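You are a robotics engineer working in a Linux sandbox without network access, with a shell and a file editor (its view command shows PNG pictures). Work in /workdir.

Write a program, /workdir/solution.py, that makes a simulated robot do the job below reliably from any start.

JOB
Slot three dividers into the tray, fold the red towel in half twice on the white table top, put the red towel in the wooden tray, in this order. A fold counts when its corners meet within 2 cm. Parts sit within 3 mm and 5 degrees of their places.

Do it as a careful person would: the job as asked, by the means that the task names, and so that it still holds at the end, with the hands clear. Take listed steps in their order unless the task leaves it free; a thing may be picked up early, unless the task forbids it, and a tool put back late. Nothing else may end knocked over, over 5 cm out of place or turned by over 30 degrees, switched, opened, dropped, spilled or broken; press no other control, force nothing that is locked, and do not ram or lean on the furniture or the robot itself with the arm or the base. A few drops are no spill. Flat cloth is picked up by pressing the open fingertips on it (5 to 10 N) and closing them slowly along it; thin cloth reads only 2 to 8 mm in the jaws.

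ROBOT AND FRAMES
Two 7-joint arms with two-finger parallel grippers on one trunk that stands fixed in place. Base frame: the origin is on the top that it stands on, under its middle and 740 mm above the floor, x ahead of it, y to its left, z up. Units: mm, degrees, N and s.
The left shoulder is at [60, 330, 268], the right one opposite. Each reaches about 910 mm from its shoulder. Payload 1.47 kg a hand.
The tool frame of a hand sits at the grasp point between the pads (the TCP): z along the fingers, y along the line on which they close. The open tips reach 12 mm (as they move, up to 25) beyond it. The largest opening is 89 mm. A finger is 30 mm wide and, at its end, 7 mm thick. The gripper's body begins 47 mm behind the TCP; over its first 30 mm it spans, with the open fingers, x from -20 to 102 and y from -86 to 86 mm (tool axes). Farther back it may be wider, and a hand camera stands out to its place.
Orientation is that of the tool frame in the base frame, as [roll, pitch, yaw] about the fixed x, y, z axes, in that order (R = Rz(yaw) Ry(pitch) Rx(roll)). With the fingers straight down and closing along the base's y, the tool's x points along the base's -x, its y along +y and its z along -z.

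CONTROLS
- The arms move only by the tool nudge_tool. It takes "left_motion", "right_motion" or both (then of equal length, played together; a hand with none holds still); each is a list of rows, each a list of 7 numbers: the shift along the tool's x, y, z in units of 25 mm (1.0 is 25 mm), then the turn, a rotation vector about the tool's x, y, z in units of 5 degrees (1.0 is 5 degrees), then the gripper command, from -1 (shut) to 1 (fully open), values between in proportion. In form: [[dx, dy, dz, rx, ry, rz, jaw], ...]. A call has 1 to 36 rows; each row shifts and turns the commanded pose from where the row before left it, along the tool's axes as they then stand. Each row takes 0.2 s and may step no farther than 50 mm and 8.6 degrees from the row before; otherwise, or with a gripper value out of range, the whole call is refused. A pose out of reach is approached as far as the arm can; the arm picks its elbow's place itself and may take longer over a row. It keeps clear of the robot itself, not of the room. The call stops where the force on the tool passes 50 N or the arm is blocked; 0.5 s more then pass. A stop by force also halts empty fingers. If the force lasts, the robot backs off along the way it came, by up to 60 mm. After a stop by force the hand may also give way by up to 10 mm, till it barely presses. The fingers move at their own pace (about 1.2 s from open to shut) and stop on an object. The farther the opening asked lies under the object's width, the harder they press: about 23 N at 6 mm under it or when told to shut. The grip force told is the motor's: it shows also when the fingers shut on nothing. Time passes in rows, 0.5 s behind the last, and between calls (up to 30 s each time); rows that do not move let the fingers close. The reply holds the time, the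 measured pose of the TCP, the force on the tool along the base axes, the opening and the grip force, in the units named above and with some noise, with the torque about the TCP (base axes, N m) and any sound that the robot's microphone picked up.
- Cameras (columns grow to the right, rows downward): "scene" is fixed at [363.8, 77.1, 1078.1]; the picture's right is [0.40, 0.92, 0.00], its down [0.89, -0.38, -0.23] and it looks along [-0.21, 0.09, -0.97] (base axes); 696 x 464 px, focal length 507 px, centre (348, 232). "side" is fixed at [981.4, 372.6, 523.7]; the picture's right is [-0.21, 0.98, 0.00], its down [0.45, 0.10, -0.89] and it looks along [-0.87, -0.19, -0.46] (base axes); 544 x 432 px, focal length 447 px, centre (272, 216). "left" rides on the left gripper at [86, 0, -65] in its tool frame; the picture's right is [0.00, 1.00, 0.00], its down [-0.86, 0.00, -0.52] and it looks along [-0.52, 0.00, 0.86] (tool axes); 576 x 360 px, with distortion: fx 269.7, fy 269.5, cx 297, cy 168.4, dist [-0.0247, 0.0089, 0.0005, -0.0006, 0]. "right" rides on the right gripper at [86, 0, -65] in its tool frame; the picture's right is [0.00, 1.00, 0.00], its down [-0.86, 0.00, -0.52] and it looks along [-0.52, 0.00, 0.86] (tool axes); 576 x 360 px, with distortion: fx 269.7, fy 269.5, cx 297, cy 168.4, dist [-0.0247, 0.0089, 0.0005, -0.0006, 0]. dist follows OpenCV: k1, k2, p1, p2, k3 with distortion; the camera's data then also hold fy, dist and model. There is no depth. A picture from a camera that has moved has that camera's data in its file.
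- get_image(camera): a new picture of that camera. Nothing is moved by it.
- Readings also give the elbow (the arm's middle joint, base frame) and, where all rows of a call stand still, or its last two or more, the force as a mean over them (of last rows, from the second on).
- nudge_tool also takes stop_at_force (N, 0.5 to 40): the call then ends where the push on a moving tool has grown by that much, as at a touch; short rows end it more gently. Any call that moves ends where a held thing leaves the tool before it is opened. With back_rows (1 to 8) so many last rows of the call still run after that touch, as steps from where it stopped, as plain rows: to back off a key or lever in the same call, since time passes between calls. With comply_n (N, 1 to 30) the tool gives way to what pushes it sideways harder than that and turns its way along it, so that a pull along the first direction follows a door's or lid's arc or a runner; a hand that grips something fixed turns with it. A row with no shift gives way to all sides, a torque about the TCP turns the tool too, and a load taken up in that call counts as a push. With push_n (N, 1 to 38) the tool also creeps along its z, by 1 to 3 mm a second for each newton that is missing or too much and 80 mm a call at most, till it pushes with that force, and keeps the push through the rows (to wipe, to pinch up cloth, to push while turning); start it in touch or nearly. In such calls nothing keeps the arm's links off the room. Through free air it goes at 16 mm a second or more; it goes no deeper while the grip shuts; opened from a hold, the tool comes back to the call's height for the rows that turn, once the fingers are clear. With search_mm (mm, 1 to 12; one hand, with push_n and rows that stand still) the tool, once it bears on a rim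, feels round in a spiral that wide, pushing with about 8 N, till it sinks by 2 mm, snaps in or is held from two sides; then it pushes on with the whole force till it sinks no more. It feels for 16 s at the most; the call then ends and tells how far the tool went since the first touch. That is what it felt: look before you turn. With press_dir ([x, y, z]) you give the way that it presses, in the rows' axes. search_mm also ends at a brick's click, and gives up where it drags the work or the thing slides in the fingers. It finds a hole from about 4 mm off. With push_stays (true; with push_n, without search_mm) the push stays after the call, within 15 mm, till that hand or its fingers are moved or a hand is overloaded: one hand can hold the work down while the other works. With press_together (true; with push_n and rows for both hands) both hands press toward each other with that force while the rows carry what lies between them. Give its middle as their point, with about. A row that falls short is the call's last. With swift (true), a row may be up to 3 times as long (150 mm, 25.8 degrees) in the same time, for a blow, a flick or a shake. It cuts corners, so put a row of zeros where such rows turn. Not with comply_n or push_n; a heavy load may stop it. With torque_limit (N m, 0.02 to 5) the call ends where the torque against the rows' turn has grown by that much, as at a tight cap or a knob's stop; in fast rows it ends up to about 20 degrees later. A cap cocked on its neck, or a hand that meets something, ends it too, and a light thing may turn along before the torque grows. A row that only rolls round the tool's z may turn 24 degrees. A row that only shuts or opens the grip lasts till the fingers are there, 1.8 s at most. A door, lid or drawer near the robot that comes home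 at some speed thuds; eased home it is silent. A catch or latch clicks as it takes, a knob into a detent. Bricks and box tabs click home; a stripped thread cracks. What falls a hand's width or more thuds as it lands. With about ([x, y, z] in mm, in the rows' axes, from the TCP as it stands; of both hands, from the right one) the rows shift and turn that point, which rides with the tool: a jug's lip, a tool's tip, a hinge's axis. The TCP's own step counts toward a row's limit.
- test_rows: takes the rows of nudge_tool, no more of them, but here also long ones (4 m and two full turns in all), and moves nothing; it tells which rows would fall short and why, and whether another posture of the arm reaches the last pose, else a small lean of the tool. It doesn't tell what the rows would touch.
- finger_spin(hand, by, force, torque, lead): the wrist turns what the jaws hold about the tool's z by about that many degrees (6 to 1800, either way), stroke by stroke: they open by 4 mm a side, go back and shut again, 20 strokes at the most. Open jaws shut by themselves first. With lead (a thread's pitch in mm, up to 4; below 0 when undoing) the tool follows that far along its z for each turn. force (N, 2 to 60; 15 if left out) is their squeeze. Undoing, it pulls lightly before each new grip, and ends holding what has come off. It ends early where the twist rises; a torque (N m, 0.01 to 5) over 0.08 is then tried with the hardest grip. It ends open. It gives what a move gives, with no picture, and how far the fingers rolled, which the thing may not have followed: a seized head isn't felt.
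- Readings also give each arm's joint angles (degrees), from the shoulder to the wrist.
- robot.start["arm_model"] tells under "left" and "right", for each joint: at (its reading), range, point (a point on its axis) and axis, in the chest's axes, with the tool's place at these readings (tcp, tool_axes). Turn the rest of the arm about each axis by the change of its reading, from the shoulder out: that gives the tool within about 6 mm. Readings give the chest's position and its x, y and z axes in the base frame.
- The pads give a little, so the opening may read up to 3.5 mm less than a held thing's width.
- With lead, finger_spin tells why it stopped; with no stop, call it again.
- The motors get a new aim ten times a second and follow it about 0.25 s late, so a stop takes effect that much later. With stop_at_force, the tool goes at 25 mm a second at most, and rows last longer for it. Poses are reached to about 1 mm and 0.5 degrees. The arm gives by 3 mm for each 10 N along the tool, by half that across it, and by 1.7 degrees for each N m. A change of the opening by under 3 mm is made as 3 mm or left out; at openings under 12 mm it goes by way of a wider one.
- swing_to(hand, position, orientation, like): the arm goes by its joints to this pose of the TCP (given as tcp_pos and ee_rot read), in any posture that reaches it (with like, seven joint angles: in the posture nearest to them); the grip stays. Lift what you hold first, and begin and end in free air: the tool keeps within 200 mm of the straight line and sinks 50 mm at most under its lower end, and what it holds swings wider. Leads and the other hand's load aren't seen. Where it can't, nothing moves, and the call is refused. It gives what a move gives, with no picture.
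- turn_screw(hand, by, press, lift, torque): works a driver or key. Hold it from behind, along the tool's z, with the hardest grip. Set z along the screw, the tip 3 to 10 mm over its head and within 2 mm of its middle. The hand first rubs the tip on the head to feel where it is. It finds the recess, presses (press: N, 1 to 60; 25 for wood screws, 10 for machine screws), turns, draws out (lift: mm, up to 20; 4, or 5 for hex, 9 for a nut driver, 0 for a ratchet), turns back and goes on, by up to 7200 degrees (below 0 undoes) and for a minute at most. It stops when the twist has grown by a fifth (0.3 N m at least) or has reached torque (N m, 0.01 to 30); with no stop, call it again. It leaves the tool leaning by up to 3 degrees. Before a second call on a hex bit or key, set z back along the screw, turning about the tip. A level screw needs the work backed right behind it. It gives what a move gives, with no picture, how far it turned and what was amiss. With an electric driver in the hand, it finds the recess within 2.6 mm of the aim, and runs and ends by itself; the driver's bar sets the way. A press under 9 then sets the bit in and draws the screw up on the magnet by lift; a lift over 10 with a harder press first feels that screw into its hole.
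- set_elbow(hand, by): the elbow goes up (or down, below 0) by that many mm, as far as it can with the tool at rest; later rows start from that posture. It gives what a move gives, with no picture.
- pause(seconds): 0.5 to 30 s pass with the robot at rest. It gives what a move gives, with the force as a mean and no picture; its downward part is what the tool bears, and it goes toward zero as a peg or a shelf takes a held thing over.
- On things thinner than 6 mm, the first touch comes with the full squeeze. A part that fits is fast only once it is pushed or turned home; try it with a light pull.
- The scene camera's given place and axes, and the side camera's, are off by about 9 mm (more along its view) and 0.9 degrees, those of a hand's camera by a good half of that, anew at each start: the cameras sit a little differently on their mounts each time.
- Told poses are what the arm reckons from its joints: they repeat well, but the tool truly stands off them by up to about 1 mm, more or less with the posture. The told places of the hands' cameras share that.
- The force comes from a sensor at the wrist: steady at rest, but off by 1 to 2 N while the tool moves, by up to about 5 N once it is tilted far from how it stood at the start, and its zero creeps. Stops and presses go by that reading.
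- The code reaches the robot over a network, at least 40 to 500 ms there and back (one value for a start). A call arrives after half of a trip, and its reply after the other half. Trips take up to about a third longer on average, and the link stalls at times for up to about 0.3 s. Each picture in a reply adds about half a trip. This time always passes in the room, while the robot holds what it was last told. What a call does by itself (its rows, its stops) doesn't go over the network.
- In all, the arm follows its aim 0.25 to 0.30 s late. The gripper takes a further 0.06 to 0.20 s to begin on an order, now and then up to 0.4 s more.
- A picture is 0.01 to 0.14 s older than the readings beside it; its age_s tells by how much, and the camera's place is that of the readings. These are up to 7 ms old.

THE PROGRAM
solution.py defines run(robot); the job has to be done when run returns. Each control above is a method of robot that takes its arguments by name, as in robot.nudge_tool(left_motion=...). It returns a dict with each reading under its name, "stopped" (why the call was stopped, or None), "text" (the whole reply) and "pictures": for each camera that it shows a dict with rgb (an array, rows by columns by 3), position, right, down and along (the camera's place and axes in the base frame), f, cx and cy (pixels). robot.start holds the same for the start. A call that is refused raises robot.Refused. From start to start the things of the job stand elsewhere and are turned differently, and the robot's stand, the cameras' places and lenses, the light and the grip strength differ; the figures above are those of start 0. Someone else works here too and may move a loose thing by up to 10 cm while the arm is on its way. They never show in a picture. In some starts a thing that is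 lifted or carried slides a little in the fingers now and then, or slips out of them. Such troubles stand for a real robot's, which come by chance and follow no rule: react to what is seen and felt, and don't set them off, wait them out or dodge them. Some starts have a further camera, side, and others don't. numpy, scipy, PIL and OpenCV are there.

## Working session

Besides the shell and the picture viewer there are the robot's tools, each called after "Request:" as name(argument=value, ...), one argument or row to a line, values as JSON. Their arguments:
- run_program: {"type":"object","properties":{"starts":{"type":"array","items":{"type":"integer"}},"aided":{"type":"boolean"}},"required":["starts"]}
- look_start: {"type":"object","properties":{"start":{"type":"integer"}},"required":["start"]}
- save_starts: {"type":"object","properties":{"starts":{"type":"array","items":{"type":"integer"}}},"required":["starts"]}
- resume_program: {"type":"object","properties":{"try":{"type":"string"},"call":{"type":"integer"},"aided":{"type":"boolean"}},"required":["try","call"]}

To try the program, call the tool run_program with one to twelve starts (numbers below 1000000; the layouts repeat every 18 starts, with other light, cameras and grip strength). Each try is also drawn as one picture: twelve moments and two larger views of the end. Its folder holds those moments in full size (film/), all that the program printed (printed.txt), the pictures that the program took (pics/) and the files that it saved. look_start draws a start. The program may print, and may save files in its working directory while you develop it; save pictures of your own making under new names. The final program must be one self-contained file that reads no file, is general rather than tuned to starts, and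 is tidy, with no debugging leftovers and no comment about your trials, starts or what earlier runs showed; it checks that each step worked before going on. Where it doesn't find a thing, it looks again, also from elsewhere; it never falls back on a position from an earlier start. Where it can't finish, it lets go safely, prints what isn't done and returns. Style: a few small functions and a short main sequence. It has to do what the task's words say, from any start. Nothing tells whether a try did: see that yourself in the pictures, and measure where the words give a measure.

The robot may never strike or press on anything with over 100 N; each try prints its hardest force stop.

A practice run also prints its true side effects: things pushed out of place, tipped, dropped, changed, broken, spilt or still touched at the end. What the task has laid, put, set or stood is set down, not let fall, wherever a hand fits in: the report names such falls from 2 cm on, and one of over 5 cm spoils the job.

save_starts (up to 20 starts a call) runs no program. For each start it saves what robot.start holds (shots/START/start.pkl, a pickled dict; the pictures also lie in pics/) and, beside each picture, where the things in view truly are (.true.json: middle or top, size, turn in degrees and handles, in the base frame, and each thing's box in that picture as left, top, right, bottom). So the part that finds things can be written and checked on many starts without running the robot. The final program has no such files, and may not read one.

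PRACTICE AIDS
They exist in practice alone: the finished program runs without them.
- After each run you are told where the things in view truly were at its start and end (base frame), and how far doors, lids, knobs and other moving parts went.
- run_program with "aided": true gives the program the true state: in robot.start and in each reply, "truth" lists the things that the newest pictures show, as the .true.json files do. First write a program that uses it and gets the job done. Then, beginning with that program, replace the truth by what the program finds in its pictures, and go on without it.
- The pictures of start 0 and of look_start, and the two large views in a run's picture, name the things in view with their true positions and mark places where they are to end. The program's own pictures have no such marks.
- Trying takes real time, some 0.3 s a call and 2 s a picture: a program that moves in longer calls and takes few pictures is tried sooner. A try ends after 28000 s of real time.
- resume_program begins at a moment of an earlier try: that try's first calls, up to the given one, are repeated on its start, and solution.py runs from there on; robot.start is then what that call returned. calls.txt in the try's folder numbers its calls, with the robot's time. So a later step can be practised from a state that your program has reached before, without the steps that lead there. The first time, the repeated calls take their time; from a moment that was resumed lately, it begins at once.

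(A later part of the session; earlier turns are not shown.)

```bash
cd /workdir && cat dev/div.py dev/dv.py
```

```text
# ---------------------------------------------------------------- handling the dividers
# `side` is 1 where the tray stands on the left and -1 where it stands on the right.
CARRY = 200.    # height at which a divider clears all things, even if it hangs askew


def lookouts(rig, side):
    """Pictures from high up that cover the table between them."""
    near, far = HANDS[::side]
    for hand, x, y in ((near, 390, -40), (near, 380, 330), (near, 330, 620), (near, 520, 100), (far, 390, -330)):
        rig.stand_clear(OTHER[hand])
        yield rig.look(hand, [x, y * side], 450)


def find_tray(rig):
    for x in (400, 330, 480):
        for hand in HANDS:
            tray = see_tray(rig.look(hand, [x, 480 * SIDE[hand]], 500))
            if tray:
                return see_tray(rig.look(hand, tray.middle + [0, 60 * SIDE[hand]], 420, 90 * SIDE[hand])) or tray
    raise Setback('the tray is not in view')


def inspect_tray(rig, tray):
    """The tray as it stands now, the dividers that are seated in it by their slots, and the picture."""
    side = int(np.sign(tray.middle[1]))
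    for height in (330, 450, 330, 330):
        above = in_slot(tray, SLOTS[1]).middle + in_slot(tray, 0).axes @ [60, 0, 0]
        pic = rig.look(HANDS[::side][0], above, height, 90 * side)
        seen = see_tray(pic, tray)
        if seen and np.linalg.norm(seen.middle - tray.middle) < 25:
            return seen, {slot: in_slot(seen, slot) for slot in SLOTS if is_seated(pic, in_slot(seen, slot))}, pic
        tray = seen or find_tray(rig)
    raise Setback('the tray is not in view')


def pose_for(hold, middle, axes):
    """The tool's pose that holds a divider that way; `axes` are the divider's length, the way between the fingers and the way along them."""
    return pose_of(hold.hand, middle + axes @ [hold.offset, 0, -20 if hold.by_edges else -25], axes @ turn([0, hold.pitch, 0]))


def best_grasp(side, divider):
    """How to take a divider, and the tool's pose for it: by its edges if it lies flat, else by its faces."""
    by_edges, found = abs(divider.axes[2, 1]) > .7, []
    hands, down = HANDS[::-side if by_edges else side], divider.axes[:, 1 if by_edges else 2]
    for (offset, pitch), hand, way in product(((30, 0), (60, 0), (80, -20)), hands, (1, -1)):
        x, z, hold = divider.axes[:, 0] * way, down * -np.sign(down[2]), Hold(hand, offset, pitch, by_edges)
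        pose = pose_for(hold, divider.middle, np.c_[x, np.cross(z, x), z])
        wrist, camera = backed(pose, 180)[:2], pose[:2] + 105 * x[:2]
        own, twist = wrist - SHOULDER[hand], abs(wrap(pose[3] - bearing(wrist - SHOULDER[hand])))
        room = min(0, np.hypot(*own) - 215, 700 - np.hypot(*own), np.linalg.norm(wrist - SHOULDER[OTHER[hand]]) - 148, 2 * (145 - twist),
                   np.hypot(*wrist) - 140, max(wrist[0] - 65, wrist[1] * SIDE[hand]),
                   *[np.linalg.norm(point - post) - 105 for post in (0, *SHOULDER.values()) for point in (camera, pose[:2])])
        found.append((hands.index(hand) + offset / 100 - pitch / 10 + twist / 1000 - room, hold, pose))
    return min(found, key=lambda grasp: grasp[0])[1:]


def locate_divider(rig, side, patch, seated):
    """Look at a divider from right above it, and from both sides too if it doesn't stand upright."""
    near, far = HANDS[::side]
    hand = near if np.linalg.norm(patch[0] - SHOULDER[near]) < 720 else far
    rig.stand_clear(OTHER[hand])

    def view(across):
        ahead = wrap(heading, 180) if np.linalg.norm(spot - SHOULDER[hand]) > 300 else heading_near(heading, bearing(spot - SHOULDER[hand]))
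        return rig.look(hand, spot + quadrant(ahead) @ [30, across], 260, ahead, 20)

    for _ in range(3):
        spot, heading, _ = patch
        pic = view(0)
        patch = spot_divider(pic, spot, 260, seated, .004) or spot_divider(pic, spot, 260, seated)
        need(patch, 'a divider was lost from view')
        if np.linalg.norm(patch[0] - spot) < 12 and abs(wrap(patch[1] - heading, 180)) < 15:
            break
    spot, heading, width = patch
    if width < 25:
        return fit_divider([pic], np.r_[spot, 29], attitude(heading), (14, 7, 3, 2), [.02, .05, 3, 9, 3, .05, .1])
    pics = [pic, view(70), view(-70)]
    fits = [fit_divider(pics, pic.hit(pic.project(np.r_[spot, 30]), z)[0], attitude(heading, 0, roll), (22, 12, 6, 3, 2), [.02] * 6 + [9])
            for z in (5, 30, 55) for roll in (-45, 0, 45, 90)]
    return max(fits, key=lambda fit: fit.share)


def backed(pose, distance):
    return np.r_[pose[:3] - distance * attitude(*pose[3:])[:, 2], pose[3:]]


def bring(rig, hand, *poses, arc=False):
    for pose in poses:
        need(rig.move({hand: pose}, 35, arc) and rig.holds(hand), 'a divider slipped or was out of reach')


def hand_over(rig, hold):
    """Pass a divider to the other hand, which takes it by its faces at the free end."""
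    giver, taken = hold.hand, Hold(OTHER[hold.hand], 62, 0, False)
    rig.park(taken.hand)
    pose = pose_for(hold, np.array([310, 0, 150]), attitude(180, 0, 45 * hold.by_edges * SIDE[giver]))
    bring(rig, giver, [300, 0, CARRY, rig.pose(giver)[3], hold.pitch], pose)
    for _ in range(3):
        held = held_divider(rig.picture(giver), rig.read(giver, 'tcp_pos'), rig.axes(giver), hold)
        log('to hand over', held.middle, angles_of(held.axes), held.share); dv(rig) #D
        x, z = -held.axes[:, 0], held.axes[:, 2] * -np.sign(held.axes[2, 2])
        pose = pose_for(taken, held.middle, np.c_[x, np.cross(z, x), z])
        rig.grip({taken.hand: 50})
        rig.swing(taken.hand, backed(pose, 80) + [40, 0, 0, 0, 0, 0])
        rig.move({taken.hand: backed(pose, 60)})
        if rig.move({taken.hand: pose}, 15, stop_at_force=8):
            rig.grip({taken.hand: 0})
        show(rig, 'handed') #D
        if rig.holds(taken.hand):
            withdraw(rig, giver, 70 if hold.by_edges else 40)
            return taken
        withdraw(rig, taken.hand, 50)
        need(rig.holds(giver), 'a divider slipped')
    raise Setback('a divider was missed by the other hand')


def withdraw(rig, hand, opening):
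    """Open a hand and take it away from the other one."""
    rig.grip({hand: opening})
    rig.move({hand: backed(rig.pose(hand), 70)}, 25)
    rig.move({hand: [300, 160 * SIDE[hand], 300, rig.pose(hand)[3]]})
    rig.stand_clear(hand)


def fetch_divider(rig, side, pic, seated):
    """Get a divider that isn't seated into the hand on the tray's side, upright and held by its faces."""
    near, far = HANDS[::side]
    patches = (spot_divider(pic, pic.hit([[297, 168]], 30)[0, :2], 460, seated) for pic in chain([pic], lookouts(rig, side)))
    patch = next(filter(None, patches), None)
    need(patch, 'no further divider is in view')
    divider = locate_divider(rig, side, patch, seated)
    hold, pose = best_grasp(side, divider)
    hand, width, opening = (hold.hand, 47, 64) if hold.by_edges else (hold.hand, 6, 26)
    log('divider', divider.middle, divider.share, hold, pose); dv(rig) #D
    rig.stand_clear(OTHER[hand])
    rig.jaw[hand] = opening
    rig.swing(hand, backed(pose, 90))
    need(rig.move({hand: backed(pose, 40)}, 25), 'a divider is out of reach')
    rig.move({hand: backed(pose, -3 * hold.by_edges)}, 5 if hold.by_edges else 12, stop_at_force=3 if hold.by_edges else 6)
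    if hold.by_edges:
        rig.move({hand: backed(rig.pose(hand), 3)})
    rig.grip({hand: 0})
    show(rig, 'gripped') #D
    if abs(rig.read(hand, 'gripper_width') - width) > 4:
        rig.grip({hand: opening})
    rig.shift(hand, CARRY, 20)
    need(rig.holds(hand), 'a divider was missed')
    while hold.by_edges or hold.pitch or hold.hand == far:
        hold = hand_over(rig, hold)
    return hold


def insert_divider(rig, hold, tray, slot):
    """Lower the held divider into a slot; where it lands on a rim or rib, lift it, look again and try a little to the side."""
    hand, side, lever = hold.hand, SIDE[hold.hand], 0
    if rig.pose(hand)[1] * side < 200:
        bring(rig, hand, [360, 220 * side, CARRY, 10 * side], arc=True)
    for along, across in ((0, 0), (0, 0), (1.5, 0), (0, 1.7), (0, -1.7), (3, 0), (1.5, 3), (1.5, -3)):
        for _ in range(3):
            place, known = in_slot(tray, slot), tray
            rig.swing(hand, [*(place.middle[:2] + 30 * place.axes[:2, 0]), CARRY, bearing(place.axes[:, 0]), 10])
            need(rig.holds(hand), 'a divider slipped')
            pic = rig.picture(hand)
            tray = see_tray(pic, known)
            need(tray, 'the tray was lost from view')
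            if np.linalg.norm(tray.middle - known.middle) < 10:
                break
        tcp, axes, place = rig.read(hand, 'tcp_pos'), rig.axes(hand), in_slot(tray, slot)
        held = held_divider(pic, tcp, axes, hold)
        log('held', axes.T @ (held.middle - tcp), Rotation.from_matrix(axes.T @ held.axes).as_rotvec(degrees=True), held.share, 'place', place.middle); dv(rig, hand) #D
        need(held.share > .5 and (tcp - held.middle) @ held.axes[:, 2] > -41 and abs(held.axes[:, 0] @ axes[:, 2]) < .25, 'a divider slid in the fingers')
        back = place.axes @ held.axes.T
        seat = place.middle + place.axes @ [-1.2 - along * np.sign(lever), across, 0] + back @ (tcp - held.middle)
        above, below = (pose_of(hand, seat + [0, 0, z], back @ axes) for z in (44, -4))
        bring(rig, hand, above, above)
        log('above', rig.pose(hand) - above) #D
        before = rig.read(hand, 'wrist_torque')
        rig.move({hand: below}, 4, stop_at_force=10)
        lever = (rig.read(hand, 'wrist_torque') - before) @ place.axes[:, 1]
        show(rig, 'down %.1f lever %.2f' % (rig.pose(hand)[2] - seat[2], lever)) #D
        if rig.pose(hand)[2] < seat[2] + 8 or not rig.holds(hand):
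            return rig.grip({hand: 22})
        rig.move({hand: above}, 15)
    raise Setback('a divider did not go into its slot')


def set_down(rig, hand, tray):
    """Stand a held divider on the tray's free floor, or else lower it to the table's middle, and let go."""
    if SIDE[hand] * tray.middle[1] > 0 and rig.read(hand, 'gripper_width') < 10:
        heading = heading_near(tray.heading, 0)
        pose = [*(tray.middle - 55 * unit(tray.heading) + 35 * unit(heading)), CARRY, heading]
    else:
        pose = [320, 120 * np.sign(tray.middle[1]), CARRY, -40 * SIDE[hand]]
    rig.shift(hand, CARRY)
    rig.swing(hand, pose)
    if rig.holds(hand):
        rig.shift(hand, 20, 5, stop_at_force=6)
        show(rig, 'set down') #D
        rig.grip({hand: rig.read(hand, 'gripper_width') + 20})


def slot_dividers(rig, tray):
    """Fill the tray's slots; gives the tray as it stands then."""
    side = int(np.sign(tray.middle[1]))
    for _ in range(14):
        for hand in HANDS:
            if rig.pose(hand)[2] < 140:
                rig.shift(hand, 150, 20)
        rig.stand_clear(HANDS[::side][1])
        tray, seated, pic = inspect_tray(rig, tray)
        if len(seated) == len(SLOTS):
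            return tray
        try:
            hold = fetch_divider(rig, side, pic, list(seated.values()))
            insert_divider(rig, hold, tray, next(slot for slot in SLOTS if slot not in seated))
        except Setback as setback:
            log('SETBACK', setback, rig.state['t'], _C[0]) #D
            for hand in rig.holders():
                set_down(rig, hand, tray)
    raise Setback('the dividers are not all in their slots')


# ---------------------------------------------------------------- seeing the tray and the dividers
TRAY, DIVIDER = box(374, 215, 40), np.r_[box(198, 6, 40), box(190, 6, 48)]
SLOTS = (147.5, 112.5, 77.5)                          # from the tray's middle
Tray = namedtuple('Tray', 'middle heading')           # the heading leads toward the slots
Divider = namedtuple('Divider', 'middle axes share')  # axes: length, thickness and height, as of a tool that holds its faces
Hold = namedtuple('Hold', 'hand offset pitch by_edges')


def best_patch(pic, image, z, spot, reach, sizes, pull=0.):
    """Contrast, middle, heading and width of the level rectangle that stands out most; `pull` favours one through `spot`."""
    s = np.arange(-reach, reach + 1, 2.)
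    plan = np.float32(np.nan_to_num(pick(image, pic.project(lifted(spot + grid(s, s), z))), nan=.3))
    found = []
    for heading in range(-90, 90, 2):
        turned = cv2.warpAffine(plan, cv2.getRotationMatrix2D((reach / 2, reach / 2), -heading, 1), plan.shape)
        for size in sizes:
            cells = np.int32(size)[::-1] // 4 * 2 + 1
            inner, outer = (cv2.boxFilter(turned, -1, n, normalize=False) for n in (cells, cells + 10))
            contrast = inner / cells.prod() - (outer - inner) / ((cells + 10).prod() - cells.prod())
            i, j = np.unravel_index(np.argmax(contrast - pull * np.abs(s)), plan.shape)
            found.append((contrast[i, j] - pull * abs(s[j]), contrast[i, j], spot + quadrant(heading) @ s[[i, j]], heading, size[1]))
    return max(found, key=lambda patch: patch[0])[1:]


def see_tray(pic, known=None):
    """The tray in a picture, or None. Its slots lie at the end with the pale ribs, or at the same end as known."""
    spot = known.middle if known else pic.hit([[297, 168]], 40)[0, :2]
    contrast, middle, heading, _ = best_patch(pic, pic.brown, 40, spot, 380 if known else 520, [(376, 216)])
    log('tray', contrast, middle, heading) #D
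    if contrast < .4:
        return None
    outline = along(outline_of(pic, TRAY, np.r_[middle, 20], turn([0, 0, heading])), 3)

    def model(q):
        return pic.project(np.r_[q[:2], 20] + outline @ turn([0, 0, q[2]]).T)

    q, _ = fit_edges([(-cv2.blur(pic.brown, (3, 3)), model)], np.r_[middle, heading], (14, 5), .05, .1)
    q, share = fit_edges([(pic.unbrown, model)], q, (6, 3, 1.5), .05, .03)
    log('rim', np.round(q, 2).tolist(), share) #D
    if known:
        return Tray(q[:2], heading_near(q[2], known.heading))
    ribs = grid(np.arange(66, 160, 2), [-95, -92, 92, 95])
    lights = [pick(pic.colour[0], pic.project(lifted(q[:2] + ribs @ quadrant(q[2] + end).T, 38))) for end in (0, 180)]
    ripples = [np.nan_to_num(np.diff(light, axis=0)).std() for light in lights]
    log('ribs', ripples) #D
    return Tray(q[:2], q[2] + 180 * np.argmax(ripples))


def fit_divider(pics, middle, axes, reaches, prior, shine=0.):
    """Refine a divider's place on its outline; `prior` holds back its shift, its turn and how much thicker it may look.

    `shine` lets brightness count beside colour, for a dark background.
    """
    def model(pic):
        outline = along(outline_of(pic, DIVIDER, middle, axes), 3, 5)
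        return lambda q: pic.project(middle + (q[:3] + outline * [1, 1 + q[6] / 6, 1] @ turn(q[3:6]).T) @ axes.T)

    images = [-np.minimum(pic.pale, 1 if not shine else .7) - shine * pic.gray / np.percentile(pic.gray, 90) for pic in pics]
    for reach in reaches:
        q, share = fit_edges(list(zip(images, map(model, pics))), np.zeros(7), [reach], np.array(prior), .08)
        middle, axes = middle + axes @ q[:3], axes @ turn(q[3:6])
    return Divider(middle, axes, share)


def in_slot(tray, slot):
    """A divider as it sits in a slot, its length pointing away from the robot."""
    heading = heading_near(tray.heading + 90, 90 * np.sign(tray.middle[1]))
    return Divider(np.r_[tray.middle + slot * unit(tray.heading), 30], attitude(heading), 1.)


def is_seated(pic, place):
    """Whether a divider's top edge shows all along a slot, and no farther."""
    x = np.arange(-106, 107.)
    top = pick(pic.pale, pic.project(place.middle + lifted(grid(x, np.arange(-3, 4)), -24) @ place.axes.T)).max(1) > .2
    log('seated', top[np.abs(x) < 92].mean(), x[top].min(initial=0), x[top].max(initial=0)) #D
    return top[np.abs(x) < 92].mean() > .9 and top[np.abs(x) > 101].sum() < 3


def spot_divider(pic, spot, reach, seated, pull=0.):
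    """Rough middle, heading and width of a divider that isn't one of the seated ones, or None."""
    image = np.clip(pic.pale / .6, 0, 1)
    for middle, axes, _ in seated:
        cv2.fillConvexPoly(image, cv2.convexHull(np.int32(pic.project(middle + box(204, 12, 52) @ axes.T))), 0)
    contrast, *patch = best_patch(pic, image, 30, spot, reach, ((214, 7), (214, 20), (200, 34), (182, 44)), pull)
    log('spot', contrast, *patch) #D
    return patch if contrast > .35 else None


def held_divider(pic, tcp, axes, hold):
    """The divider in the fingers, from its edges and the front end that the hand's own camera sees."""
    x, axes = np.arange(10, 88, .5), axes @ turn([0, -hold.pitch, 0])
    middle, bottom = (20, 23) if hold.by_edges else (25, 49)
    strip = pick(pic.pale, pic.project(tcp + lifted(grid(x, [-1, 0, 1]), bottom) @ axes.T)).mean(1)
    end = x[np.argmax(np.cumsum(np.clip(np.nan_to_num(strip), 0, .6) - .25))]
    return fit_divider([pic], tcp + axes @ [end - 99, 0, middle], axes @ turn([90 * hold.by_edges, 0, 0]), (8, 4, 2), [.02, .1, .1, 1, .1, .1, 30], 2)
```

```bash
cd /workdir && cat dev/cam.py dev/tv.py
```

```text
# ---------------------------------------------------------------- cameras
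LENS_AT = np.array([86., 0., -64.5])
LENS_AXES = np.array([[0., 1., 0.], [-.856, 0., -.517], [-.517, 0., .856]])
FINGER = np.array([[[-12.6, 43.67, -20], [-12.6, 43.67, 6]], [[-10, 43.73, 11.2], [10, 43.55, 10.92]],
                   [[16.8, 46.9, 10.5], [16.8, 48.9, 10.55]], [[17.5, 50.3, 7], [17.5, 50.3, 0]],
                   [[10, 56.8, -9], [10, 56.9, -18]]])       # outline of an open finger as its camera sees it


def turn(rotvec):
    return Rotation.from_rotvec(rotvec, degrees=True).as_matrix()


class Picture:
    def __init__(self, data, position, axes):
        self.data, self.position, self.axes = data, position, axes

    @cached_property
    def gray(self):
        return cv2.GaussianBlur(self.data['rgb'].astype(np.float32).mean(2), (0, 0), .6)

    @cached_property
    def colour(self):
        """Per pixel: log brightness, redness and yellowness, all zero on the white table."""
        L = np.log(cv2.GaussianBlur(self.data['rgb'].astype(np.float32), (0, 0), .7) + 4)
        light, red, yellow = L.mean(2), L[..., 0] - L[..., 1], L[..., 1] - L[..., 2]
        white = light > np.percentile(light, 80)
        return [c - np.median(c[white]) for c in (light, red, yellow)]

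    @cached_property
    def pale(self):
        """Per pixel: about 1 on the dividers' pale wood and 0 on all else."""
        light, red, yellow = self.colour
        return np.maximum((yellow - 1.5 * red) * np.exp(light) / .15, -.2)

    @cached_property
    def brown(self):
        light, red, _ = self.colour
        return np.float32((light < -.45) & (np.abs(cv2.blur(red, (3, 3)) - .36) < .24))

    @cached_property
    def unbrown(self):
        """Per pixel: a measure that rises from brown wood to the white table, lit or in shadow."""
        rgb = cv2.GaussianBlur(np.float32(self.data['rgb']), (0, 0), .7)
        return rgb / np.median(rgb[self.gray > np.percentile(self.gray, 80)], axis=0) @ [-1.5, 1, 1]

    def project(self, points):
        d = self.data
        Y = (points - self.position) @ self.axes.T
        x, y = (Y[..., i] / np.maximum(Y[..., 2], 1e-3) for i in (0, 1))
        k1, k2, p1, p2, _ = d['dist']
        r2 = np.minimum(x * x + y * y, 4)
        g = 1 + r2 * (k1 + r2 * k2)
        return np.stack([d['f'] * (x * g + 2 * p1 * x * y + p2 * (r2 + 2 * x * x)) + d['cx'],
                         d['fy'] * (y * g + p1 * (r2 + 2 * y * y) + 2 * p2 * x * y) + d['cy']], -1)

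    def rays(self, pixels):
        d = self.data
        K = np.array([[d['f'], 0, d['cx']], [0, d['fy'], d['cy']], [0, 0, 1]])
        flat = cv2.undistortPoints(np.array(pixels, float).reshape(-1, 1, 2), K, np.array(d['dist'], float))[:, 0]
        rays = np.c_[flat, np.ones(len(flat))] @ self.axes
        return rays / np.linalg.norm(rays, axis=1, keepdims=True)

    def hit(self, pixels, z):
        """Points at height z that these pixels show."""
        rays = self.rays(pixels)
        return self.position + rays * ((z - self.position[2]) / rays[:, 2:])


def meeting(origins, rays):
    """The point nearest to some rays, and its mean distance from them."""
    across = [np.eye(3) - np.outer(ray, ray) for ray in rays]
    point = np.linalg.solve(sum(across), sum(A @ origin for A, origin in zip(across, origins)))
    return point, np.mean([np.linalg.norm(A @ (point - origin)) for A, origin in zip(across, origins)])


def pick(image, pixels):
    """Values of an image at pixel places; NaN outside of it."""
    flat = pixels.reshape(-1, 2).T[::-1]
    return map_coordinates(image, flat, order=1, cval=np.nan).reshape(pixels.shape[:-1])


def along(segments, spacing, least=2):
    """Points on line segments, and for each a point a little farther on."""
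    points = [(a + (b - a) * s, a + (b - a) * (s + .001)) for a, b in segments
              for n in [int(np.linalg.norm(b - a) / spacing) + least] for s in (np.arange(n) + .5) / n]
    return np.array(points).transpose(1, 0, 2)


def normals(pixels, onward):
    t = onward - pixels
    return t[:, ::-1] * [1, -1] / np.linalg.norm(t, axis=1, keepdims=True)


def steepest(image, pixels, normal, reach):
    """Places near `pixels` where the image rises most steeply along `normal`, and that slope."""
    s = np.arange(-reach - .5, reach + .6, .25)
    profile = pick(image, pixels[:, None] + normal[:, None] * s[:, None])
    slope = gaussian_filter1d(np.nan_to_num(np.gradient(profile, .25, axis=1)), 2.5, axis=1)
    k, i = slope[:, 1:-1].argmax(1) + 1, np.arange(len(pixels))
    a, b, c = slope[i, k - 1], slope[i, k], slope[i, k + 1]
    offset = s[k] + .25 * np.clip((a - c) / np.minimum(2 * (a - 2 * b + c), -1e-9), -1, 1)
    return pixels + normal * offset[:, None], b * np.isfinite(profile).all(1)


def fit_edges(views, guess, reaches, prior, least):
    """Fit parameters so that model edges lie on rising edges of images; gives them and the share of edge found.

    `views` lists (image, model); model(q) gives pixels on the edges and pixels a little farther on, clockwise.
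    """
    q = np.array(guess, float)
    for reach in reaches:
        found = []
        for image, model in views:
            pixels, onward = model(q)
            normal = normals(pixels, onward)
            found.append((model, normal, *steepest(image, pixels, normal, reach)))

        def miss(p):
            return np.concatenate([((model(p)[0] - seen) * normal).sum(1) * (slope > least)
                                   for model, normal, seen, slope in found] + [(p - guess) * prior])

        fit = least_squares(miss, q, loss='cauchy', f_scale=reach / 6, diff_step=1e-5, max_nfev=30)
        q = fit.x
    slopes = np.concatenate([f[3] for f in found])
    return q, np.sum((slopes > least) & (np.abs(fit.fun[:len(slopes)]) < .8)) / max(1, np.sum(slopes != 0))


def find_mount(shots):
    """Shift and turn of a hand camera on its mount, from pictures of its own open fingers."""
    outline = along(np.r_[FINGER, FINGER[:, ::-1] * [1, -1, 1]], 1.2)

    def model(m):
        return Picture(shots[0], LENS_AT + m[:3], LENS_AXES @ turn(m[3:]).T).project(outline)

    images = [Picture(shot, None, None).gray for shot in shots]
    light, normal = np.log(np.max(images, axis=0) + 5), normals(*model(np.zeros(6)))

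    def contrast(m):
        pixels = model(m)[0]
        return np.nansum(np.minimum(pick(light, pixels + 4 * normal) - pick(light, pixels - 4 * normal), .4))

    shifts = product(range(-14, 15, 2), range(-14, 15, 2), range(-12, 13, 4))
    guess = max((np.r_[LENS_AXES.T @ shift, 0, 0, 0] for shift in shifts), key=contrast)
    return fit_edges([(image, model) for image in images], guess, (7, 4, 2.5), [0, 0, 0, .6, .6, .6], 3)


def box(*size):
    return np.array(list(product((-.5, .5), repeat=3))) * size


def outline_of(pic, corners, middle, axes):
    """The edges of a convex body that bound it in a picture, clockwise, in the body's own axes."""
    Y = (middle + corners @ axes.T - pic.position) @ pic.axes.T
    hull = cv2.convexHull((Y[:, :2] / Y[:, 2:]).astype(np.float32), returnPoints=False)[:, 0]
    return np.stack([corners[hull], corners[np.roll(hull, -1)]], 1)


# ---------------------------------------------------------------- seeing the towel
LONG, SHORT, CHECK = 430., 320., 45.
MARGINS = ((39, 29), (39, 19), (29, 19), (29, 29))    # per corner: first stripe along its long and its short edge
Corner = namedtuple('Corner', 'point inward name flaw gap')
Packet = namedtuple('Packet', 'centre heading size filled corner short flaw')


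def lifted(xy, z):
    return np.concatenate([xy, np.full(np.shape(xy)[:-1] + (1,), z)], -1)


def grid(xs, ys):
    return np.stack(np.meshgrid(xs, ys, indexing='ij'), -1).astype(float)


def redness(pic, xy, z=2.):
    _, red, yellow = pic.colour
    return pick(red - yellow * .8, pic.project(lifted(xy, z)))


def towel_outline(pic, z=2.):
    """The towel's outline at height z, a point every millimetre."""
    xy = grid(np.arange(-100, 650, 1.), np.arange(-760, 760, 1.))
    mask = (redness(pic, xy, z) > .42).astype(np.uint8)
    mask = cv2.morphologyEx(mask, cv2.MORPH_OPEN, np.ones((3, 3)))
    mask = cv2.morphologyEx(mask, cv2.MORPH_CLOSE, cv2.getStructuringElement(cv2.MORPH_ELLIPSE, (23, 23)))
    contours = [c for c in cv2.findContours(mask, cv2.RETR_EXTERNAL, cv2.CHAIN_APPROX_NONE)[0] if cv2.contourArea(c) > 900]
    need(contours, 'the towel is not in view')
    contour = max(contours, key=cv2.contourArea)[:, 0]
    points = gaussian_filter1d(xy[contour[:, 1], contour[:, 0]], 1., axis=0, mode='wrap')
    way = np.r_[0, np.cumsum(np.linalg.norm(np.diff(points, axis=0), axis=1))]
    points = np.stack([np.interp(np.arange(way[-1]), way, c) for c in points.T], 1)
    return points[::int(np.sign(cv2.contourArea(points.astype(np.float32), True)))]


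def tips(outline, arm=30):
    """The outline's sharp convex points, each with the bearing that leads inward."""
    behind, ahead = np.roll(outline, arm, 0) - outline, np.roll(outline, -arm, 0) - outline
    angle = (bearing(behind.T) - bearing(ahead.T)) % 360
    sharp = (angle == minimum_filter1d(angle, arm + 5, mode='wrap')) & (angle < 135)
    return zip(outline[sharp], (bearing(ahead.T) + angle / 2)[sharp])


def plaid(s, first):
    """Redness at distance s inside an edge whose first stripe lies at `first`."""
    return (.25 + .75 * np.clip((np.abs(wrap(s - first, CHECK)) - 5.2) / 4 + .5, 0, 1)) * np.clip(s / 3 + .5, 0, 1)


def trailing_corner(pic, middle, side):
    """Of the outline's tips that point ahead on one side of the middle, the best match of a corner; `flaw` is under 1 for a true one."""
    s, wide = np.arange(-14, 72., 2), np.arange(-52, 86., 2)
    mask = np.float32((s[:, None] + s > 30) | (np.minimum(s[:, None], s) < -2))
    kinds = [(name, np.float32(np.outer(*[plaid(s, first) for first in margins[::-side]]))) for name, margins in enumerate(MARGINS)]
    outline, found = towel_outline(pic), [Corner(None, 0, 0, np.inf, 0)]
    for tip, inward in tips(outline):
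        for angle in inward + np.arange(-26, 27, 2) if tip[0] > 280 and -15 < (tip[1] - middle) * side < 240 and unit(inward)[0] < -.4 else ():
            ways = quadrant(angle - 45).T
            patch = np.nan_to_num(redness(pic, tip + grid(wide, wide) @ ways), nan=.6)
            patch = np.float32(np.clip(patch / max(.5, np.percentile(patch[30:, 30:], 80)), 0, 1))
            power = cv2.matchTemplate(patch ** 2, mask, cv2.TM_CCORR)
            for name, pattern in kinds:
                errors = power - 2 * cv2.matchTemplate(patch, pattern * mask, cv2.TM_CCORR) + np.sum(pattern ** 2 * mask)
                error, _, at, _ = cv2.minMaxLoc(errors)
                point = tip + (2 * np.array(at[::-1]) + wide[0] - s[0]) @ ways
                found.append(Corner(point, wrap(angle), name, np.sqrt(max(error, 0) / mask.sum()) / .15,
                                    np.linalg.norm(outline - point, axis=1).min()))
    return min(found, key=lambda corner: corner.flaw)


def lies_on_top(pic, corner, side):
    """Whether a trailing corner's pattern goes on along its long edge, where it crosses the other flap."""
    long, short = np.arange(60, 170., 2), np.arange(3, 50., 2)
    pattern = np.outer(*map(plaid, (long, short), MARGINS[corner.name]))
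    patches = [redness(pic, corner.point + grid(long + shift, short) @ unit(corner.inward + angle + side * np.array([45, -45])).T)
               for angle in range(-5, 6) for shift in (-3, 0, 3)]
    log('top', min(np.nanmean((np.clip(patch / max(.5, np.nanpercentile(patch, 80)), 0, 1) - pattern) ** 2) for patch in patches) ** .5 / .15) #D
    return min(np.nanmean((np.clip(patch / max(.5, np.nanpercentile(patch, 80)), 0, 1) - pattern) ** 2) for patch in patches) < .16 ** 2


def red_mask(pic, least=.45):
    """The largest red patch of a picture, with its pale stripes filled in; `least` is the redness that counts toward its size."""
    _, red, yellow = pic.colour
    red = cv2.medianBlur(red - 1.2 * np.maximum(yellow, 0), 3)
    mask = cv2.morphologyEx(np.uint8(red > .13), cv2.MORPH_CLOSE, cv2.getStructuringElement(cv2.MORPH_ELLIPSE, (11, 11)))
    labels = cv2.connectedComponents(mask)[1]
    sizes = np.bincount(labels[red > least], minlength=1)
    sizes[0] = 200
    return (labels == sizes.argmax()) & (mask > 0)


def hanging_tips(pic):
    """Rays to the lowest points of the towel, lowest first, in a picture that is upside down."""
    mask = red_mask(pic)
    rows = gaussian_filter1d(np.where(mask.any(0), mask.argmax(0), 360.), .7) + 1e-6 * np.arange(mask.shape[1])
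    columns = np.flatnonzero((rows == minimum_filter1d(rows, 25)) & mask.any(0))
    pixels = sorted(((u, mask[:, u].argmax()) for u in columns), key=lambda pixel: pixel[1])[:4]
    return pic.rays(pixels) if pixels else []


def lowest_tip(pics, axis):
    """The lowest tip of a towel that hangs about an upright axis, and how wide it looks in each picture; or None."""
    points = [meeting([pic.position for pic in pics], rays) for rays in product(*map(hanging_tips, pics))]
    points = [(tip[2] + 5 * miss, tip) for tip, miss in points if miss < 12 and np.linalg.norm(tip[:2] - axis) < 140]
    if not points:
        return None
    tip = min(points, key=lambda point: point[0])[1]
    across = np.arange(-45, 46.)[:, None]
    return tip, [np.nansum(pick(np.float32(red_mask(pic)), pic.project(tip + [0, 0, 25] + across * pic.axes[0]))) for pic in pics]


def stripe_place(profile, s):
    """Where a profile of redness, sampled at the places s, has its pale stripes; and how clear they are."""
    wave = np.mean((np.mean(profile) - profile) * np.exp(2j * np.pi * s / CHECK)) / np.mean(profile)
    return np.angle(wave) / 2 / np.pi * CHECK, abs(wave)


def stripe_ends(pic, outline, point):
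    """For each hand, where the cross stripe nearest to a point comes within 20 mm of the towel's long edge on that side."""
    def centred(at):
        s = np.arange(-CHECK, CHECK)
        place, clear = stripe_place(redness(pic, at + grid(s, np.arange(-15, 16, 3))).mean(1), s)
        log('stripe', at, place, clear) #D
        need(clear > .08, 'the towel did not lie flat')
        return at + [place, 0]

    ends = dict.fromkeys(HANDS, centred(point))
    for hand, _ in product(HANDS, range(9)):
        room = cv2.pointPolygonTest(np.float32(outline), ends[hand], True) - 20
        ends[hand] = centred(ends[hand] + [0, SIDE[hand] * min(room, 25)])
    return ends


def outer_corner(outline, ways):
    """Where the outline's outermost edges toward two ways (columns) meet."""
    way = outline @ ways
    tip = way[way.sum(1).argmax()]
    return ways @ np.percentile(way[np.linalg.norm(way - tip, axis=1) < 35], 85, axis=0)


def rectangle(outline):
    """Middle, heading and size of the smallest rectangle round an outline, and the share of it that is filled."""
    heading = wrap(cv2.minAreaRect(np.float32(outline))[2], 90)
    low, high = np.percentile(outline @ quadrant(heading), [8, 92], axis=0)
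    return quadrant(heading) @ (low + high) / 2, heading, high - low, cv2.contourArea(np.float32(outline)) / np.prod(high - low)


def corner_stack(pic, ways, name, z):
    """The folded towel's outer corner toward two ways (columns), how far short of it corner `name` lies on top, and its flaw there."""
    way = towel_outline(pic, z) @ ways
    tip = way[way.sum(1).argmax()]
    edges = way[np.linalg.norm(way - tip, axis=1) < 35].max(0)
    s, wide = np.arange(3, 76., 1.5), np.arange(-6, 100., 1.5)
    pattern, found = np.float32(np.outer(*[plaid(s, first) for first in MARGINS[name]])), []
    for angle in range(-10, 11, 2):
        patch = np.nan_to_num(redness(pic, (edges - grid(wide, wide) @ quadrant(angle).T) @ ways.T, z))
        patch = np.float32(np.clip(patch / max(.4, np.percentile(patch, 70)), 0, 1))
        error, _, at, _ = cv2.minMaxLoc(cv2.matchTemplate(patch, pattern, cv2.TM_SQDIFF))
        found.append((quadrant(angle) @ (1.5 * np.array(at[::-1]) + wide[0] - s[0]), np.sqrt(max(error, 0) / pattern.size) / .2))
    return ways @ edges, *min(found, key=lambda match: match[1])
```

```bash
cd /workdir && grep -v '^  P' runs/111_start10/log.txt | cut -c1-220 | head -120
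```

```text
tray 0.9663895050931856 [223.4 549.7] 0
rim [223.31, 549.03, 0.17] 0.9849246231155779
ribs [0.013084878, 0.104654]
tray 0.9598310041078103 [219.7 550.2] 0
rim [221.36, 550.61, 0.16] 0.8693467336683417
ribs [0.03824, 0.24670975]
tray 0.9015577025356089 [221.4 548.6] 0
rim [221.0, 550.74, 0.11] 0.7614942528735632
seated 0.0 0.0 0.0
seated 0.0 0.0 0.0
seated 0.0 0.0 0.0
spot 0.14796404806151672 [-341.4   55.7] 88 20
spot 0.6391036825685115 [304.9 -74.9] -6 7
spot 0.7120603146657023 [305.1 -72.9] -6 7
divider [307.  -72.5  27.7] 0.8047619047619048 Hold(hand='left', offset=30, pitch=0, by_edges=False) [336.8 -75.9  52.7  -6.7   0.1  -0.1]
   true tray [296.0, -152.0, 30.0] 173.0 0 
   true tray [301.0, -112.0, 30.0] 173.0 0 
   true tray [306.0, -72.0, 30.0] 173.0 0 
  S gripped t 33.5 call 21 | l [336 -75  53  -7   0   0] F[0.0, 0.1, 0.0] w6.0 | r [ 492 -487  440  -20    0    0] F[0.1, -0.2, 0.1] w88.8 
STOP 35.7 stopped in row 8 (left hand): the held thing left the tool; the commanded pose is now the measured one
SETBACK a divider was missed 35.7 22
tray 0.9072459031873453 [221.  548.7] 0
rim [221.33, 550.69, 0.1] 0.6809116809116809
seated 0.0 0.0 0.0
seated 0.0 0.0 0.0
seated 0.0 0.0 0.0
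spot 0.1467961776529032 [-326.4  279.7] 88 44
spot 0.6250075982589959 [339.3 -78.1] -6 7
spot 0.7073327586806823 [341.5 -76.3] -6 7
divider [342.8 -76.3  29. ] 0.819047619047619 Hold(hand='left', offset=30, pitch=0, by_edges=False) [372.6 -79.7  54.1  -6.6   0.1  -0.1]
   true tray [296.0, -152.0, 30.0] 173.0 0 
   true tray [301.0, -112.0, 30.0] 173.0 0 
   true tray [342.0, -76.0, 30.0] 173.0 0 
  S gripped t 58.6 call 35 | l [373 -80  54  -7   0   0] F[-0.3, -0.2, -0.2] w6.0 | r [ 492 -487  440  -20    0    0] F[0.0, 0.2, 0.1] w88.8 
tray 0.6609240457680645 [221.3 554.7] 0
rim [220.51, 551.58, 0.32] 0.6808510638297872
held [-30.3  -0.2  29.6] [0.1 5.8 0. ] 0.8220858895705522 place [ 73.  550.8  30. ]
   true tray [74.0, 555.0, 165.0] -90.0 16 [-30.9   0.5  30.4]
   true wood [222.0, 550.0, 20.0] 90.0 0 [-61.3 148.4 172.3]
above [-0.4 -0.   1.   0.  -0.2  0.2]
  S down 0.2 lever -0.09 t 74.0 call 43 | l [ 73 583  56  90  -6   0] F[0.0, -0.3, 1.2] w6.0 | r [ 492 -487  440  -20    0    0] F[0.0, -0.1, 0.2] w88.8 stopped in row 13 (left hand): the force on the tool changed
tray 0.8748992127392177 [219.3 548.7] 0
rim [220.75, 550.42, 0.13] 0.6045845272206304
seated 1.0 -97.0 97.0
seated 0.0 0.0 0.0
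seated 0.0 0.0 0.0
spot 0.14949679757660844 [-333.4   83.7] 84 44
spot 0.6088410120218342 [ 297.2 -114.4] -6 7
spot 0.7108481236633111 [ 299.6 -110.6] -6 7
divider [ 302.3 -111.9   28.9] 0.8366336633663366 Hold(hand='left', offset=30, pitch=0, by_edges=False) [ 332.1 -115.4   53.9   -6.7   -0.    -0. ]
   true tray [296.0, -152.0, 30.0] 173.0 0 
   true tray [301.0, -112.0, 30.0] 173.0 0 
   true tray [74.0, 549.0, 30.0] -90.0 0 
  S gripped t 97.2 call 57 | l [ 333 -116   55   -7    0    0] F[0.1, 0.4, 0.5] w6.0 | r [ 492 -487  440  -20    0    0] F[0.1, 0.0, 0.0] w88.8 
STOP 99.0 stopped in row 7 (left hand): the held thing left the tool; the commanded pose is now the measured one
SETBACK a divider was missed 99.0 58
tray 0.8661117007693664 [220.8 548.4] 0
rim [220.93, 550.78, 0.14] 0.8828571428571429
seated 1.0 -97.0 97.0
seated 0.0 0.0 0.0
seated 0.0 0.0 0.0
spot 0.14570792560044177 [-335.9   70.4] 86 34
spot 0.6164825924311843 [ 311.8 -116.8] -6 7
spot 0.7335227072647427 [ 314.3 -113.1] -6 7
divider [ 317.1 -113.9   28.8] 0.812807881773399 Hold(hand='left', offset=30, pitch=0, by_edges=False) [ 347.  -117.4   53.8   -6.7   -0.1   -0. ]
   true tray [296.0, -152.0, 30.0] 173.0 0 
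   true tray [316.0, -114.0, 30.0] 173.0 0 
   true tray [74.0, 549.0, 30.0] -90.0 0 
  S gripped t 122.6 call 71 | l [ 348 -117   54   -7    0    0] F[0.3, 0.1, 0.2] w6.0 | r [ 492 -487  440  -20    0    0] F[0.2, 0.0, -0.2] w88.8 
STOP 124.8 stopped in row 8 (left hand): the held thing left the tool; the commanded pose is now the measured one
SETBACK a divider was missed 124.8 72
tray 0.8738782444433963 [220.9 548.8] 0
rim [220.71, 550.64, 0.11] 0.7257142857142858
seated 1.0 -98.0 97.0
seated 0.0 0.0 0.0
seated 0.0 0.0 0.0
spot 0.15037070045515627 [-338.6   68.9] 86 34
spot 0.4718251086537348 [ 346.  -133.8] -4 44
spot 0.5359732985965031 [ 343.8 -135.5] -6 44
divider [ 338.2 -134.    31.8] 0.5476190476190477 Hold(hand='right', offset=30, pitch=0, by_edges=True) [ 371.4 -127.6   44.3   -0.8  -10.5  -28.9]
   true tray [296.0, -153.0, 30.0] 173.0 6 
   true tray [337.0, -134.0, 33.0] 174.0 62 
   true tray [74.0, 549.0, 30.0] -90.0 0 
  S gripped t 163.7 call 92 | l [493 486 440  20   0   0] F[0.3, 0.1, 0.2] w88.8 | r [ 371 -127   43   -1  -11  -29] F[0.3, -0.3, -0.1] w0.0 
SETBACK a divider was missed 167.6 94
tray 0.8699808085048553 [220.7 548.6] 0
rim [220.71, 550.66, 0.12] 0.6397694524495677
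seated 1.0 -97.0 97.0
seated 0.0 0.0 0.0
seated 0.0 0.0 0.0
spot 0.15257773366942687 [-341.9   54.4] 88 20
spot 0.4357978026963469 [ 282.6 -171.4] -18 7
spot 0.6717390605410953 [ 312.2 -151.6] -18 44
spot 0.5417975741720464 [ 316.1 -152.7] -16 44
divider [ 336.3 -152.5   31.4] 0.538878842676311 Hold(hand='right', offset=30, pitch=0, by_edges=True) [ 370.7 -152.1   42.3   -9.9  -13.2  -29.7]
   true tray [289.0, -163.0, 30.0] 162.0 6 
   true tray [335.0, -153.0, 33.0] 164.0 62 
   true tray [74.0, 549.0, 30.0] -90.0 0 
  S gripped t 207.1 call 115 | l [492 486 440  20   0   0] F[-0.3, 0.1, 0.1] w88.8 | r [ 370 -153   43  -10  -13  -30] F[0.2, -0.1, 0.0] w0.0 
SETBACK a divider was missed 211.3 117
tray 0.8710329998581683 [220.7 548.7] 0
rim [220.77, 550.82, 0.15] 0.6742857142857143
seated 1.0 -98.0 98.0
seated 0.0 0.0 0.0
seated 0.0 0.0 0.0
spot 0.14506055054861788 [-336.6   71.6] 86 34
spot 0.44645855859545075 [ 337.4 -171.2] -26 44
spot 0.5362524386500117 [ 335.6 -174.8] -26 44
divider [ 331.8 -171.1   31.4] 0.6206349206349207 Hold(hand='right', offset=30, pitch=0, by_edges=True) [ 365.5 -177.1   42.9  -20.8  -12.4  -28.7]
   true tray [281.0, -171.0, 30.0] 152.0 6 
   true tray [331.0, -171.0, 32.0] 153.0 62 
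   true tray [74.0, 549.0, 30.0] -90.0 0 
  S gripped t 248.0 call 136 | l [493 487 440  20   0   0] F[0.1, 0.5, 0.4] w88.8 | r [ 365 -177   43  -21  -12  -29] F[0.2, -0.4, -0.1] w0.0 
SETBACK a divider was missed 252.2 138
tray 0.8761496159718637 [220.8 548.8] 0
rim [220.92, 550.6, 0.15] 0.8194842406876791
seated 1.0 -97.0 97.0
seated 0.0 0.0 0.0
seated 0.0 0.0 0.0
spot 0.1495823572177698 [-338.7   69.8] 86 34
```

```bash
cd /workdir && grep -v '^  P' runs/111_start10/log.txt | grep -v '^tray\|^rim\|^seated\|^spot' | cut -c1-200 | tail -60; ls runs/111_start10/ | head -80; cat dev/sv.py
```

```text
divider [ 338.2 -134.    31.8] 0.5476190476190477 Hold(hand='right', offset=30, pitch=0, by_edges=True) [ 371.4 -127.6   44.3   -0.8  -10.5  -28.9]
   true tray [296.0, -153.0, 30.0] 173.0 6 
   true tray [337.0, -134.0, 33.0] 174.0 62 
   true tray [74.0, 549.0, 30.0] -90.0 0 
  S gripped t 163.7 call 92 | l [493 486 440  20   0   0] F[0.3, 0.1, 0.2] w88.8 | r [ 371 -127   43   -1  -11  -29] F[0.3, -0.3, -0.1] w0.0 
SETBACK a divider was missed 167.6 94
divider [ 336.3 -152.5   31.4] 0.538878842676311 Hold(hand='right', offset=30, pitch=0, by_edges=True) [ 370.7 -152.1   42.3   -9.9  -13.2  -29.7]
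   true tray [289.0, -163.0, 30.0] 162.0 6 
   true tray [335.0, -153.0, 33.0] 164.0 62 
   true tray [74.0, 549.0, 30.0] -90.0 0 
  S gripped t 207.1 call 115 | l [492 486 440  20   0   0] F[-0.3, 0.1, 0.1] w88.8 | r [ 370 -153   43  -10  -13  -30] F[0.2, -0.1, 0.0] w0.0 
SETBACK a divider was missed 211.3 117
divider [ 331.8 -171.1   31.4] 0.6206349206349207 Hold(hand='right', offset=30, pitch=0, by_edges=True) [ 365.5 -177.1   42.9  -20.8  -12.4  -28.7]
   true tray [281.0, -171.0, 30.0] 152.0 6 
   true tray [331.0, -171.0, 32.0] 153.0 62 
   true tray [74.0, 549.0, 30.0] -90.0 0 
  S gripped t 248.0 call 136 | l [493 487 440  20   0   0] F[0.1, 0.5, 0.4] w88.8 | r [ 365 -177   43  -21  -12  -29] F[0.2, -0.4, -0.1] w0.0 
SETBACK a divider was missed 252.2 138
divider [ 324.3 -185.4   30.6] 0.6365079365079365 Hold(hand='right', offset=30, pitch=0, by_edges=True) [ 356.5 -196.7   42.2  -30.5  -11.9  -29.6]
   true tray [272.0, -176.0, 30.0] 143.0 6 
   true tray [323.0, -185.0, 32.0] 144.0 62 
   true tray [74.0, 549.0, 30.0] -90.0 0 
  S gripped t 287.3 call 157 | l [492 488 441  20   0   0] F[0.0, -0.2, 0.1] w88.8 | r [ 356 -197   42  -30  -12  -30] F[-0.2, -0.3, 0.0] w0.0 
SETBACK a divider was missed 291.5 159
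divider [ 314.4 -200.9   29.8] 0.6444444444444445 Hold(hand='right', offset=30, pitch=0, by_edges=True) [ 344.3 -217.3   41.5  -39.9  -11.8  -29.4]
   true tray [262.0, -181.0, 30.0] 133.0 6 
   true tray [314.0, -200.0, 31.0] 134.0 62 
   true tray [74.0, 549.0, 30.0] -90.0 0 
  S gripped t 326.6 call 178 | l [493 488 440  20   0   0] F[-0.2, -0.1, 0.1] w88.8 | r [ 345 -217   42  -40  -12  -29] F[-0.3, -0.1, 0.1] w0.0 
SETBACK a divider was missed 330.8 180
divider [ 304.6 -212.5   28.9] 0.6460317460317461 Hold(hand='right', offset=30, pitch=0, by_edges=True) [ 331.5 -233.1   41.2  -48.8  -10.7  -28.5]
   true tray [253.0, -182.0, 30.0] 125.0 6 
   true tray [304.0, -212.0, 30.0] 126.0 62 
   true tray [74.0, 549.0, 30.0] -90.0 0 
  S gripped t 366.2 call 199 | l [492 487 440  20   0   0] F[-0.2, -0.1, -0.3] w88.8 | r [ 331 -233   41  -49  -11  -28] F[-0.1, -0.1, -0.4] w0.0 
SETBACK a divider was missed 370.6 201
divider [ 289.8 -221.4   28.6] 0.6253968253968254 Hold(hand='right', offset=30, pitch=0, by_edges=True) [ 313.2 -245.9   40.8  -58.   -10.9  -29.2]
   true tray [243.0, -181.0, 30.0] 116.0 6 
   true tray [289.0, -220.0, 30.0] 117.0 62 
   true tray [74.0, 549.0, 30.0] -90.0 0 
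  S gripped t 407.3 call 220 | l [492 487 440  20   0   0] F[-0.3, 0.4, -0.5] w88.8 | r [ 313 -246   41  -58  -11  -29] F[0.0, -0.2, 0.0] w0.0 
SETBACK a divider was missed 411.3 222
divider [ 275.1 -227.3   28.7] 0.6285714285714286 Hold(hand='right', offset=30, pitch=0, by_edges=True) [ 295.1 -254.8   40.8  -66.2  -10.7  -30.7]
   true tray [234.0, -180.0, 30.0] 107.0 6 
   true tray [274.0, -227.0, 30.0] 108.0 62 
   true tray [74.0, 549.0, 30.0] -90.0 0 
  S gripped t 448.6 call 241 | l [493 488 439  20   0   0] F[-0.4, 0.2, -0.4] w88.8 | r [ 296 -255   41  -66  -11  -30] F[-0.2, -0.2, 0.0] w0.0 
SETBACK a divider was missed 452.9 243
divider [ 260.  -229.8   28.4] 0.6285714285714286 Hold(hand='right', offset=30, pitch=0, by_edges=True) [ 265.3 -201.6   50.2  105.5   10.6   30.1]
   true tray [226.0, -176.0, 30.0] 99.0 6 
   true tray [259.0, -229.0, 30.0] 100.0 61 
   true tray [74.0, 549.0, 30.0] -90.0 0 
  S gripped t 487.4 call 262 | l [492 487 440  20   0   0] F[-0.5, 0.3, -0.1] w88.8 | r [ 273 -202   62  106   11   30] F[-0.2, -0.1, 0.2] w0.0 
SETBACK a divider was missed 491.2 264
divider [ 256.8 -229.7   30.9] 0.5746031746031746 Hold(hand='right', offset=30, pitch=0, by_edges=True) [ 262.5 -201.    52.   104.5    9.2   31.1]
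   true tray [222.0, -177.0, 30.0] 99.0 6 
   true tray [255.0, -230.0, 30.0] 100.0 61 
   true tray [74.0, 549.0, 30.0] -90.0 0 
  S gripped t 526.7 call 283 | l [492 488 440  20   0   0] F[-0.2, 0.2, -0.3] w88.8 | r [ 269 -202   62  104    9   31] F[0.0, 0.0, 0.0] w0.0 
SETBACK a divider was missed 530.7 285
calls.txt
film
film.png
log.txt
pics
printed.txt
snap_001_left_findtray.pkl
snap_002_left_findtray.pkl
snap_003_left_inspecttray.pkl
snap_004_left_lookouts.pkl
snap_005_left_locatedivider.pkl
snap_006_left_inspecttray.pkl
snap_007_left_lookouts.pkl
snap_008_left_locatedivider.pkl
snap_009_left_insertdivider.pkl
snap_010_left_inspecttray.pkl
snap_011_left_lookouts.pkl
snap_012_left_locatedivider.pkl
snap_013_left_inspecttray.pkl
snap_014_left_lookouts.pkl
snap_015_left_locatedivider.pkl
snap_016_left_inspecttray.pkl
snap_017_left_lookouts.pkl
snap_018_left_locatedivider.pkl
snap_019_left_locatedivider.pkl
snap_020_left_locatedivider.pkl
snap_021_left_inspecttray.pkl
snap_022_left_lookouts.pkl
snap_023_left_locatedivider.pkl
snap_024_left_locatedivider.pkl
snap_025_left_locatedivider.pkl
snap_026_left_locatedivider.pkl
snap_027_left_inspecttray.pkl
snap_028_left_lookouts.pkl
snap_029_left_locatedivider.pkl
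snap_030_left_locatedivider.pkl
snap_031_left_locatedivider.pkl
snap_032_left_inspecttray.pkl
snap_033_left_lookouts.pkl
snap_034_left_locatedivider.pkl
snap_035_left_locatedivider.pkl
snap_036_left_locatedivider.pkl
snap_037_left_inspecttray.pkl
snap_038_left_lookouts.pkl
snap_039_left_locatedivider.pkl
snap_040_left_locatedivider.pkl
snap_041_left_locatedivider.pkl
snap_042_left_inspecttray.pkl
snap_043_left_lookouts.pkl
snap_044_left_locatedivider.pkl
snap_045_left_locatedivider.pkl
snap_046_left_locatedivider.pkl
snap_047_left_inspecttray.pkl
snap_048_left_lookouts.pkl
snap_049_left_locatedivider.pkl
snap_050_left_locatedivider.pkl
snap_051_left_locatedivider.pkl
snap_052_left_inspecttray.pkl
snap_053_left_lookouts.pkl
snap_054_left_locatedivider.pkl
snap_055_left_locatedivider.pkl
snap_056_left_locatedivider.pkl
snap_057_left_inspecttray.pkl
snap_058_left_lookouts.pkl
snap_059_left_locatedivider.pkl
snap_060_left_locatedivider.pkl
snap_061_left_locatedivider.pkl
snap_062_left_inspecttray.pkl
snap_063_left_lookouts.pkl
snap_064_left_locatedivider.pkl
snap_065_left_locatedivider.pkl
snap_066_left_locatedivider.pkl
solution.py
# raw snaps: sv.py runs cols pats scale
exec(open('/workdir/dev/base.py').read())
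cols=int(sys.argv[2]); sc=float(sys.argv[4]) if len(sys.argv)>4 else 1
ims=[];labs=[]
for f in files(sys.argv[1],sys.argv[3]):
    s,pic=load(f); C=own(s); im=pic.data['rgb'][:,:,::-1]; k=sc*(.78 if 'scene' in f else 1)
    im=cv2.resize(np.clip(im*(200/np.percentile(im,90)),0,255).astype(np.uint8),None,fx=k,fy=k,interpolation=cv2.INTER_AREA)
    if C is not None:
        for i,(u,v) in enumerate((pic.project(C)*k).clip(-999,2999).astype(int).tolist()):
            cv2.circle(im,(u,v),2,(0,255,0),-1); cv2.putText(im,str(i),(u+5,v),0,.5,(255,0,0),1)
    ims.append(im); labs.append(f.split('/')[-2].split('_start')[1]+' '+f.split('/')[-1][5:-4])
mont(ims,'/workdir/view/a.png',cols,1,labs)
```

```bash
cd /workdir/dev && python sv.py '111_start10' 3 'snap_015,snap_018,snap_019,snap_020,snap_023,snap_024' 1
```

```text
(no output)
```

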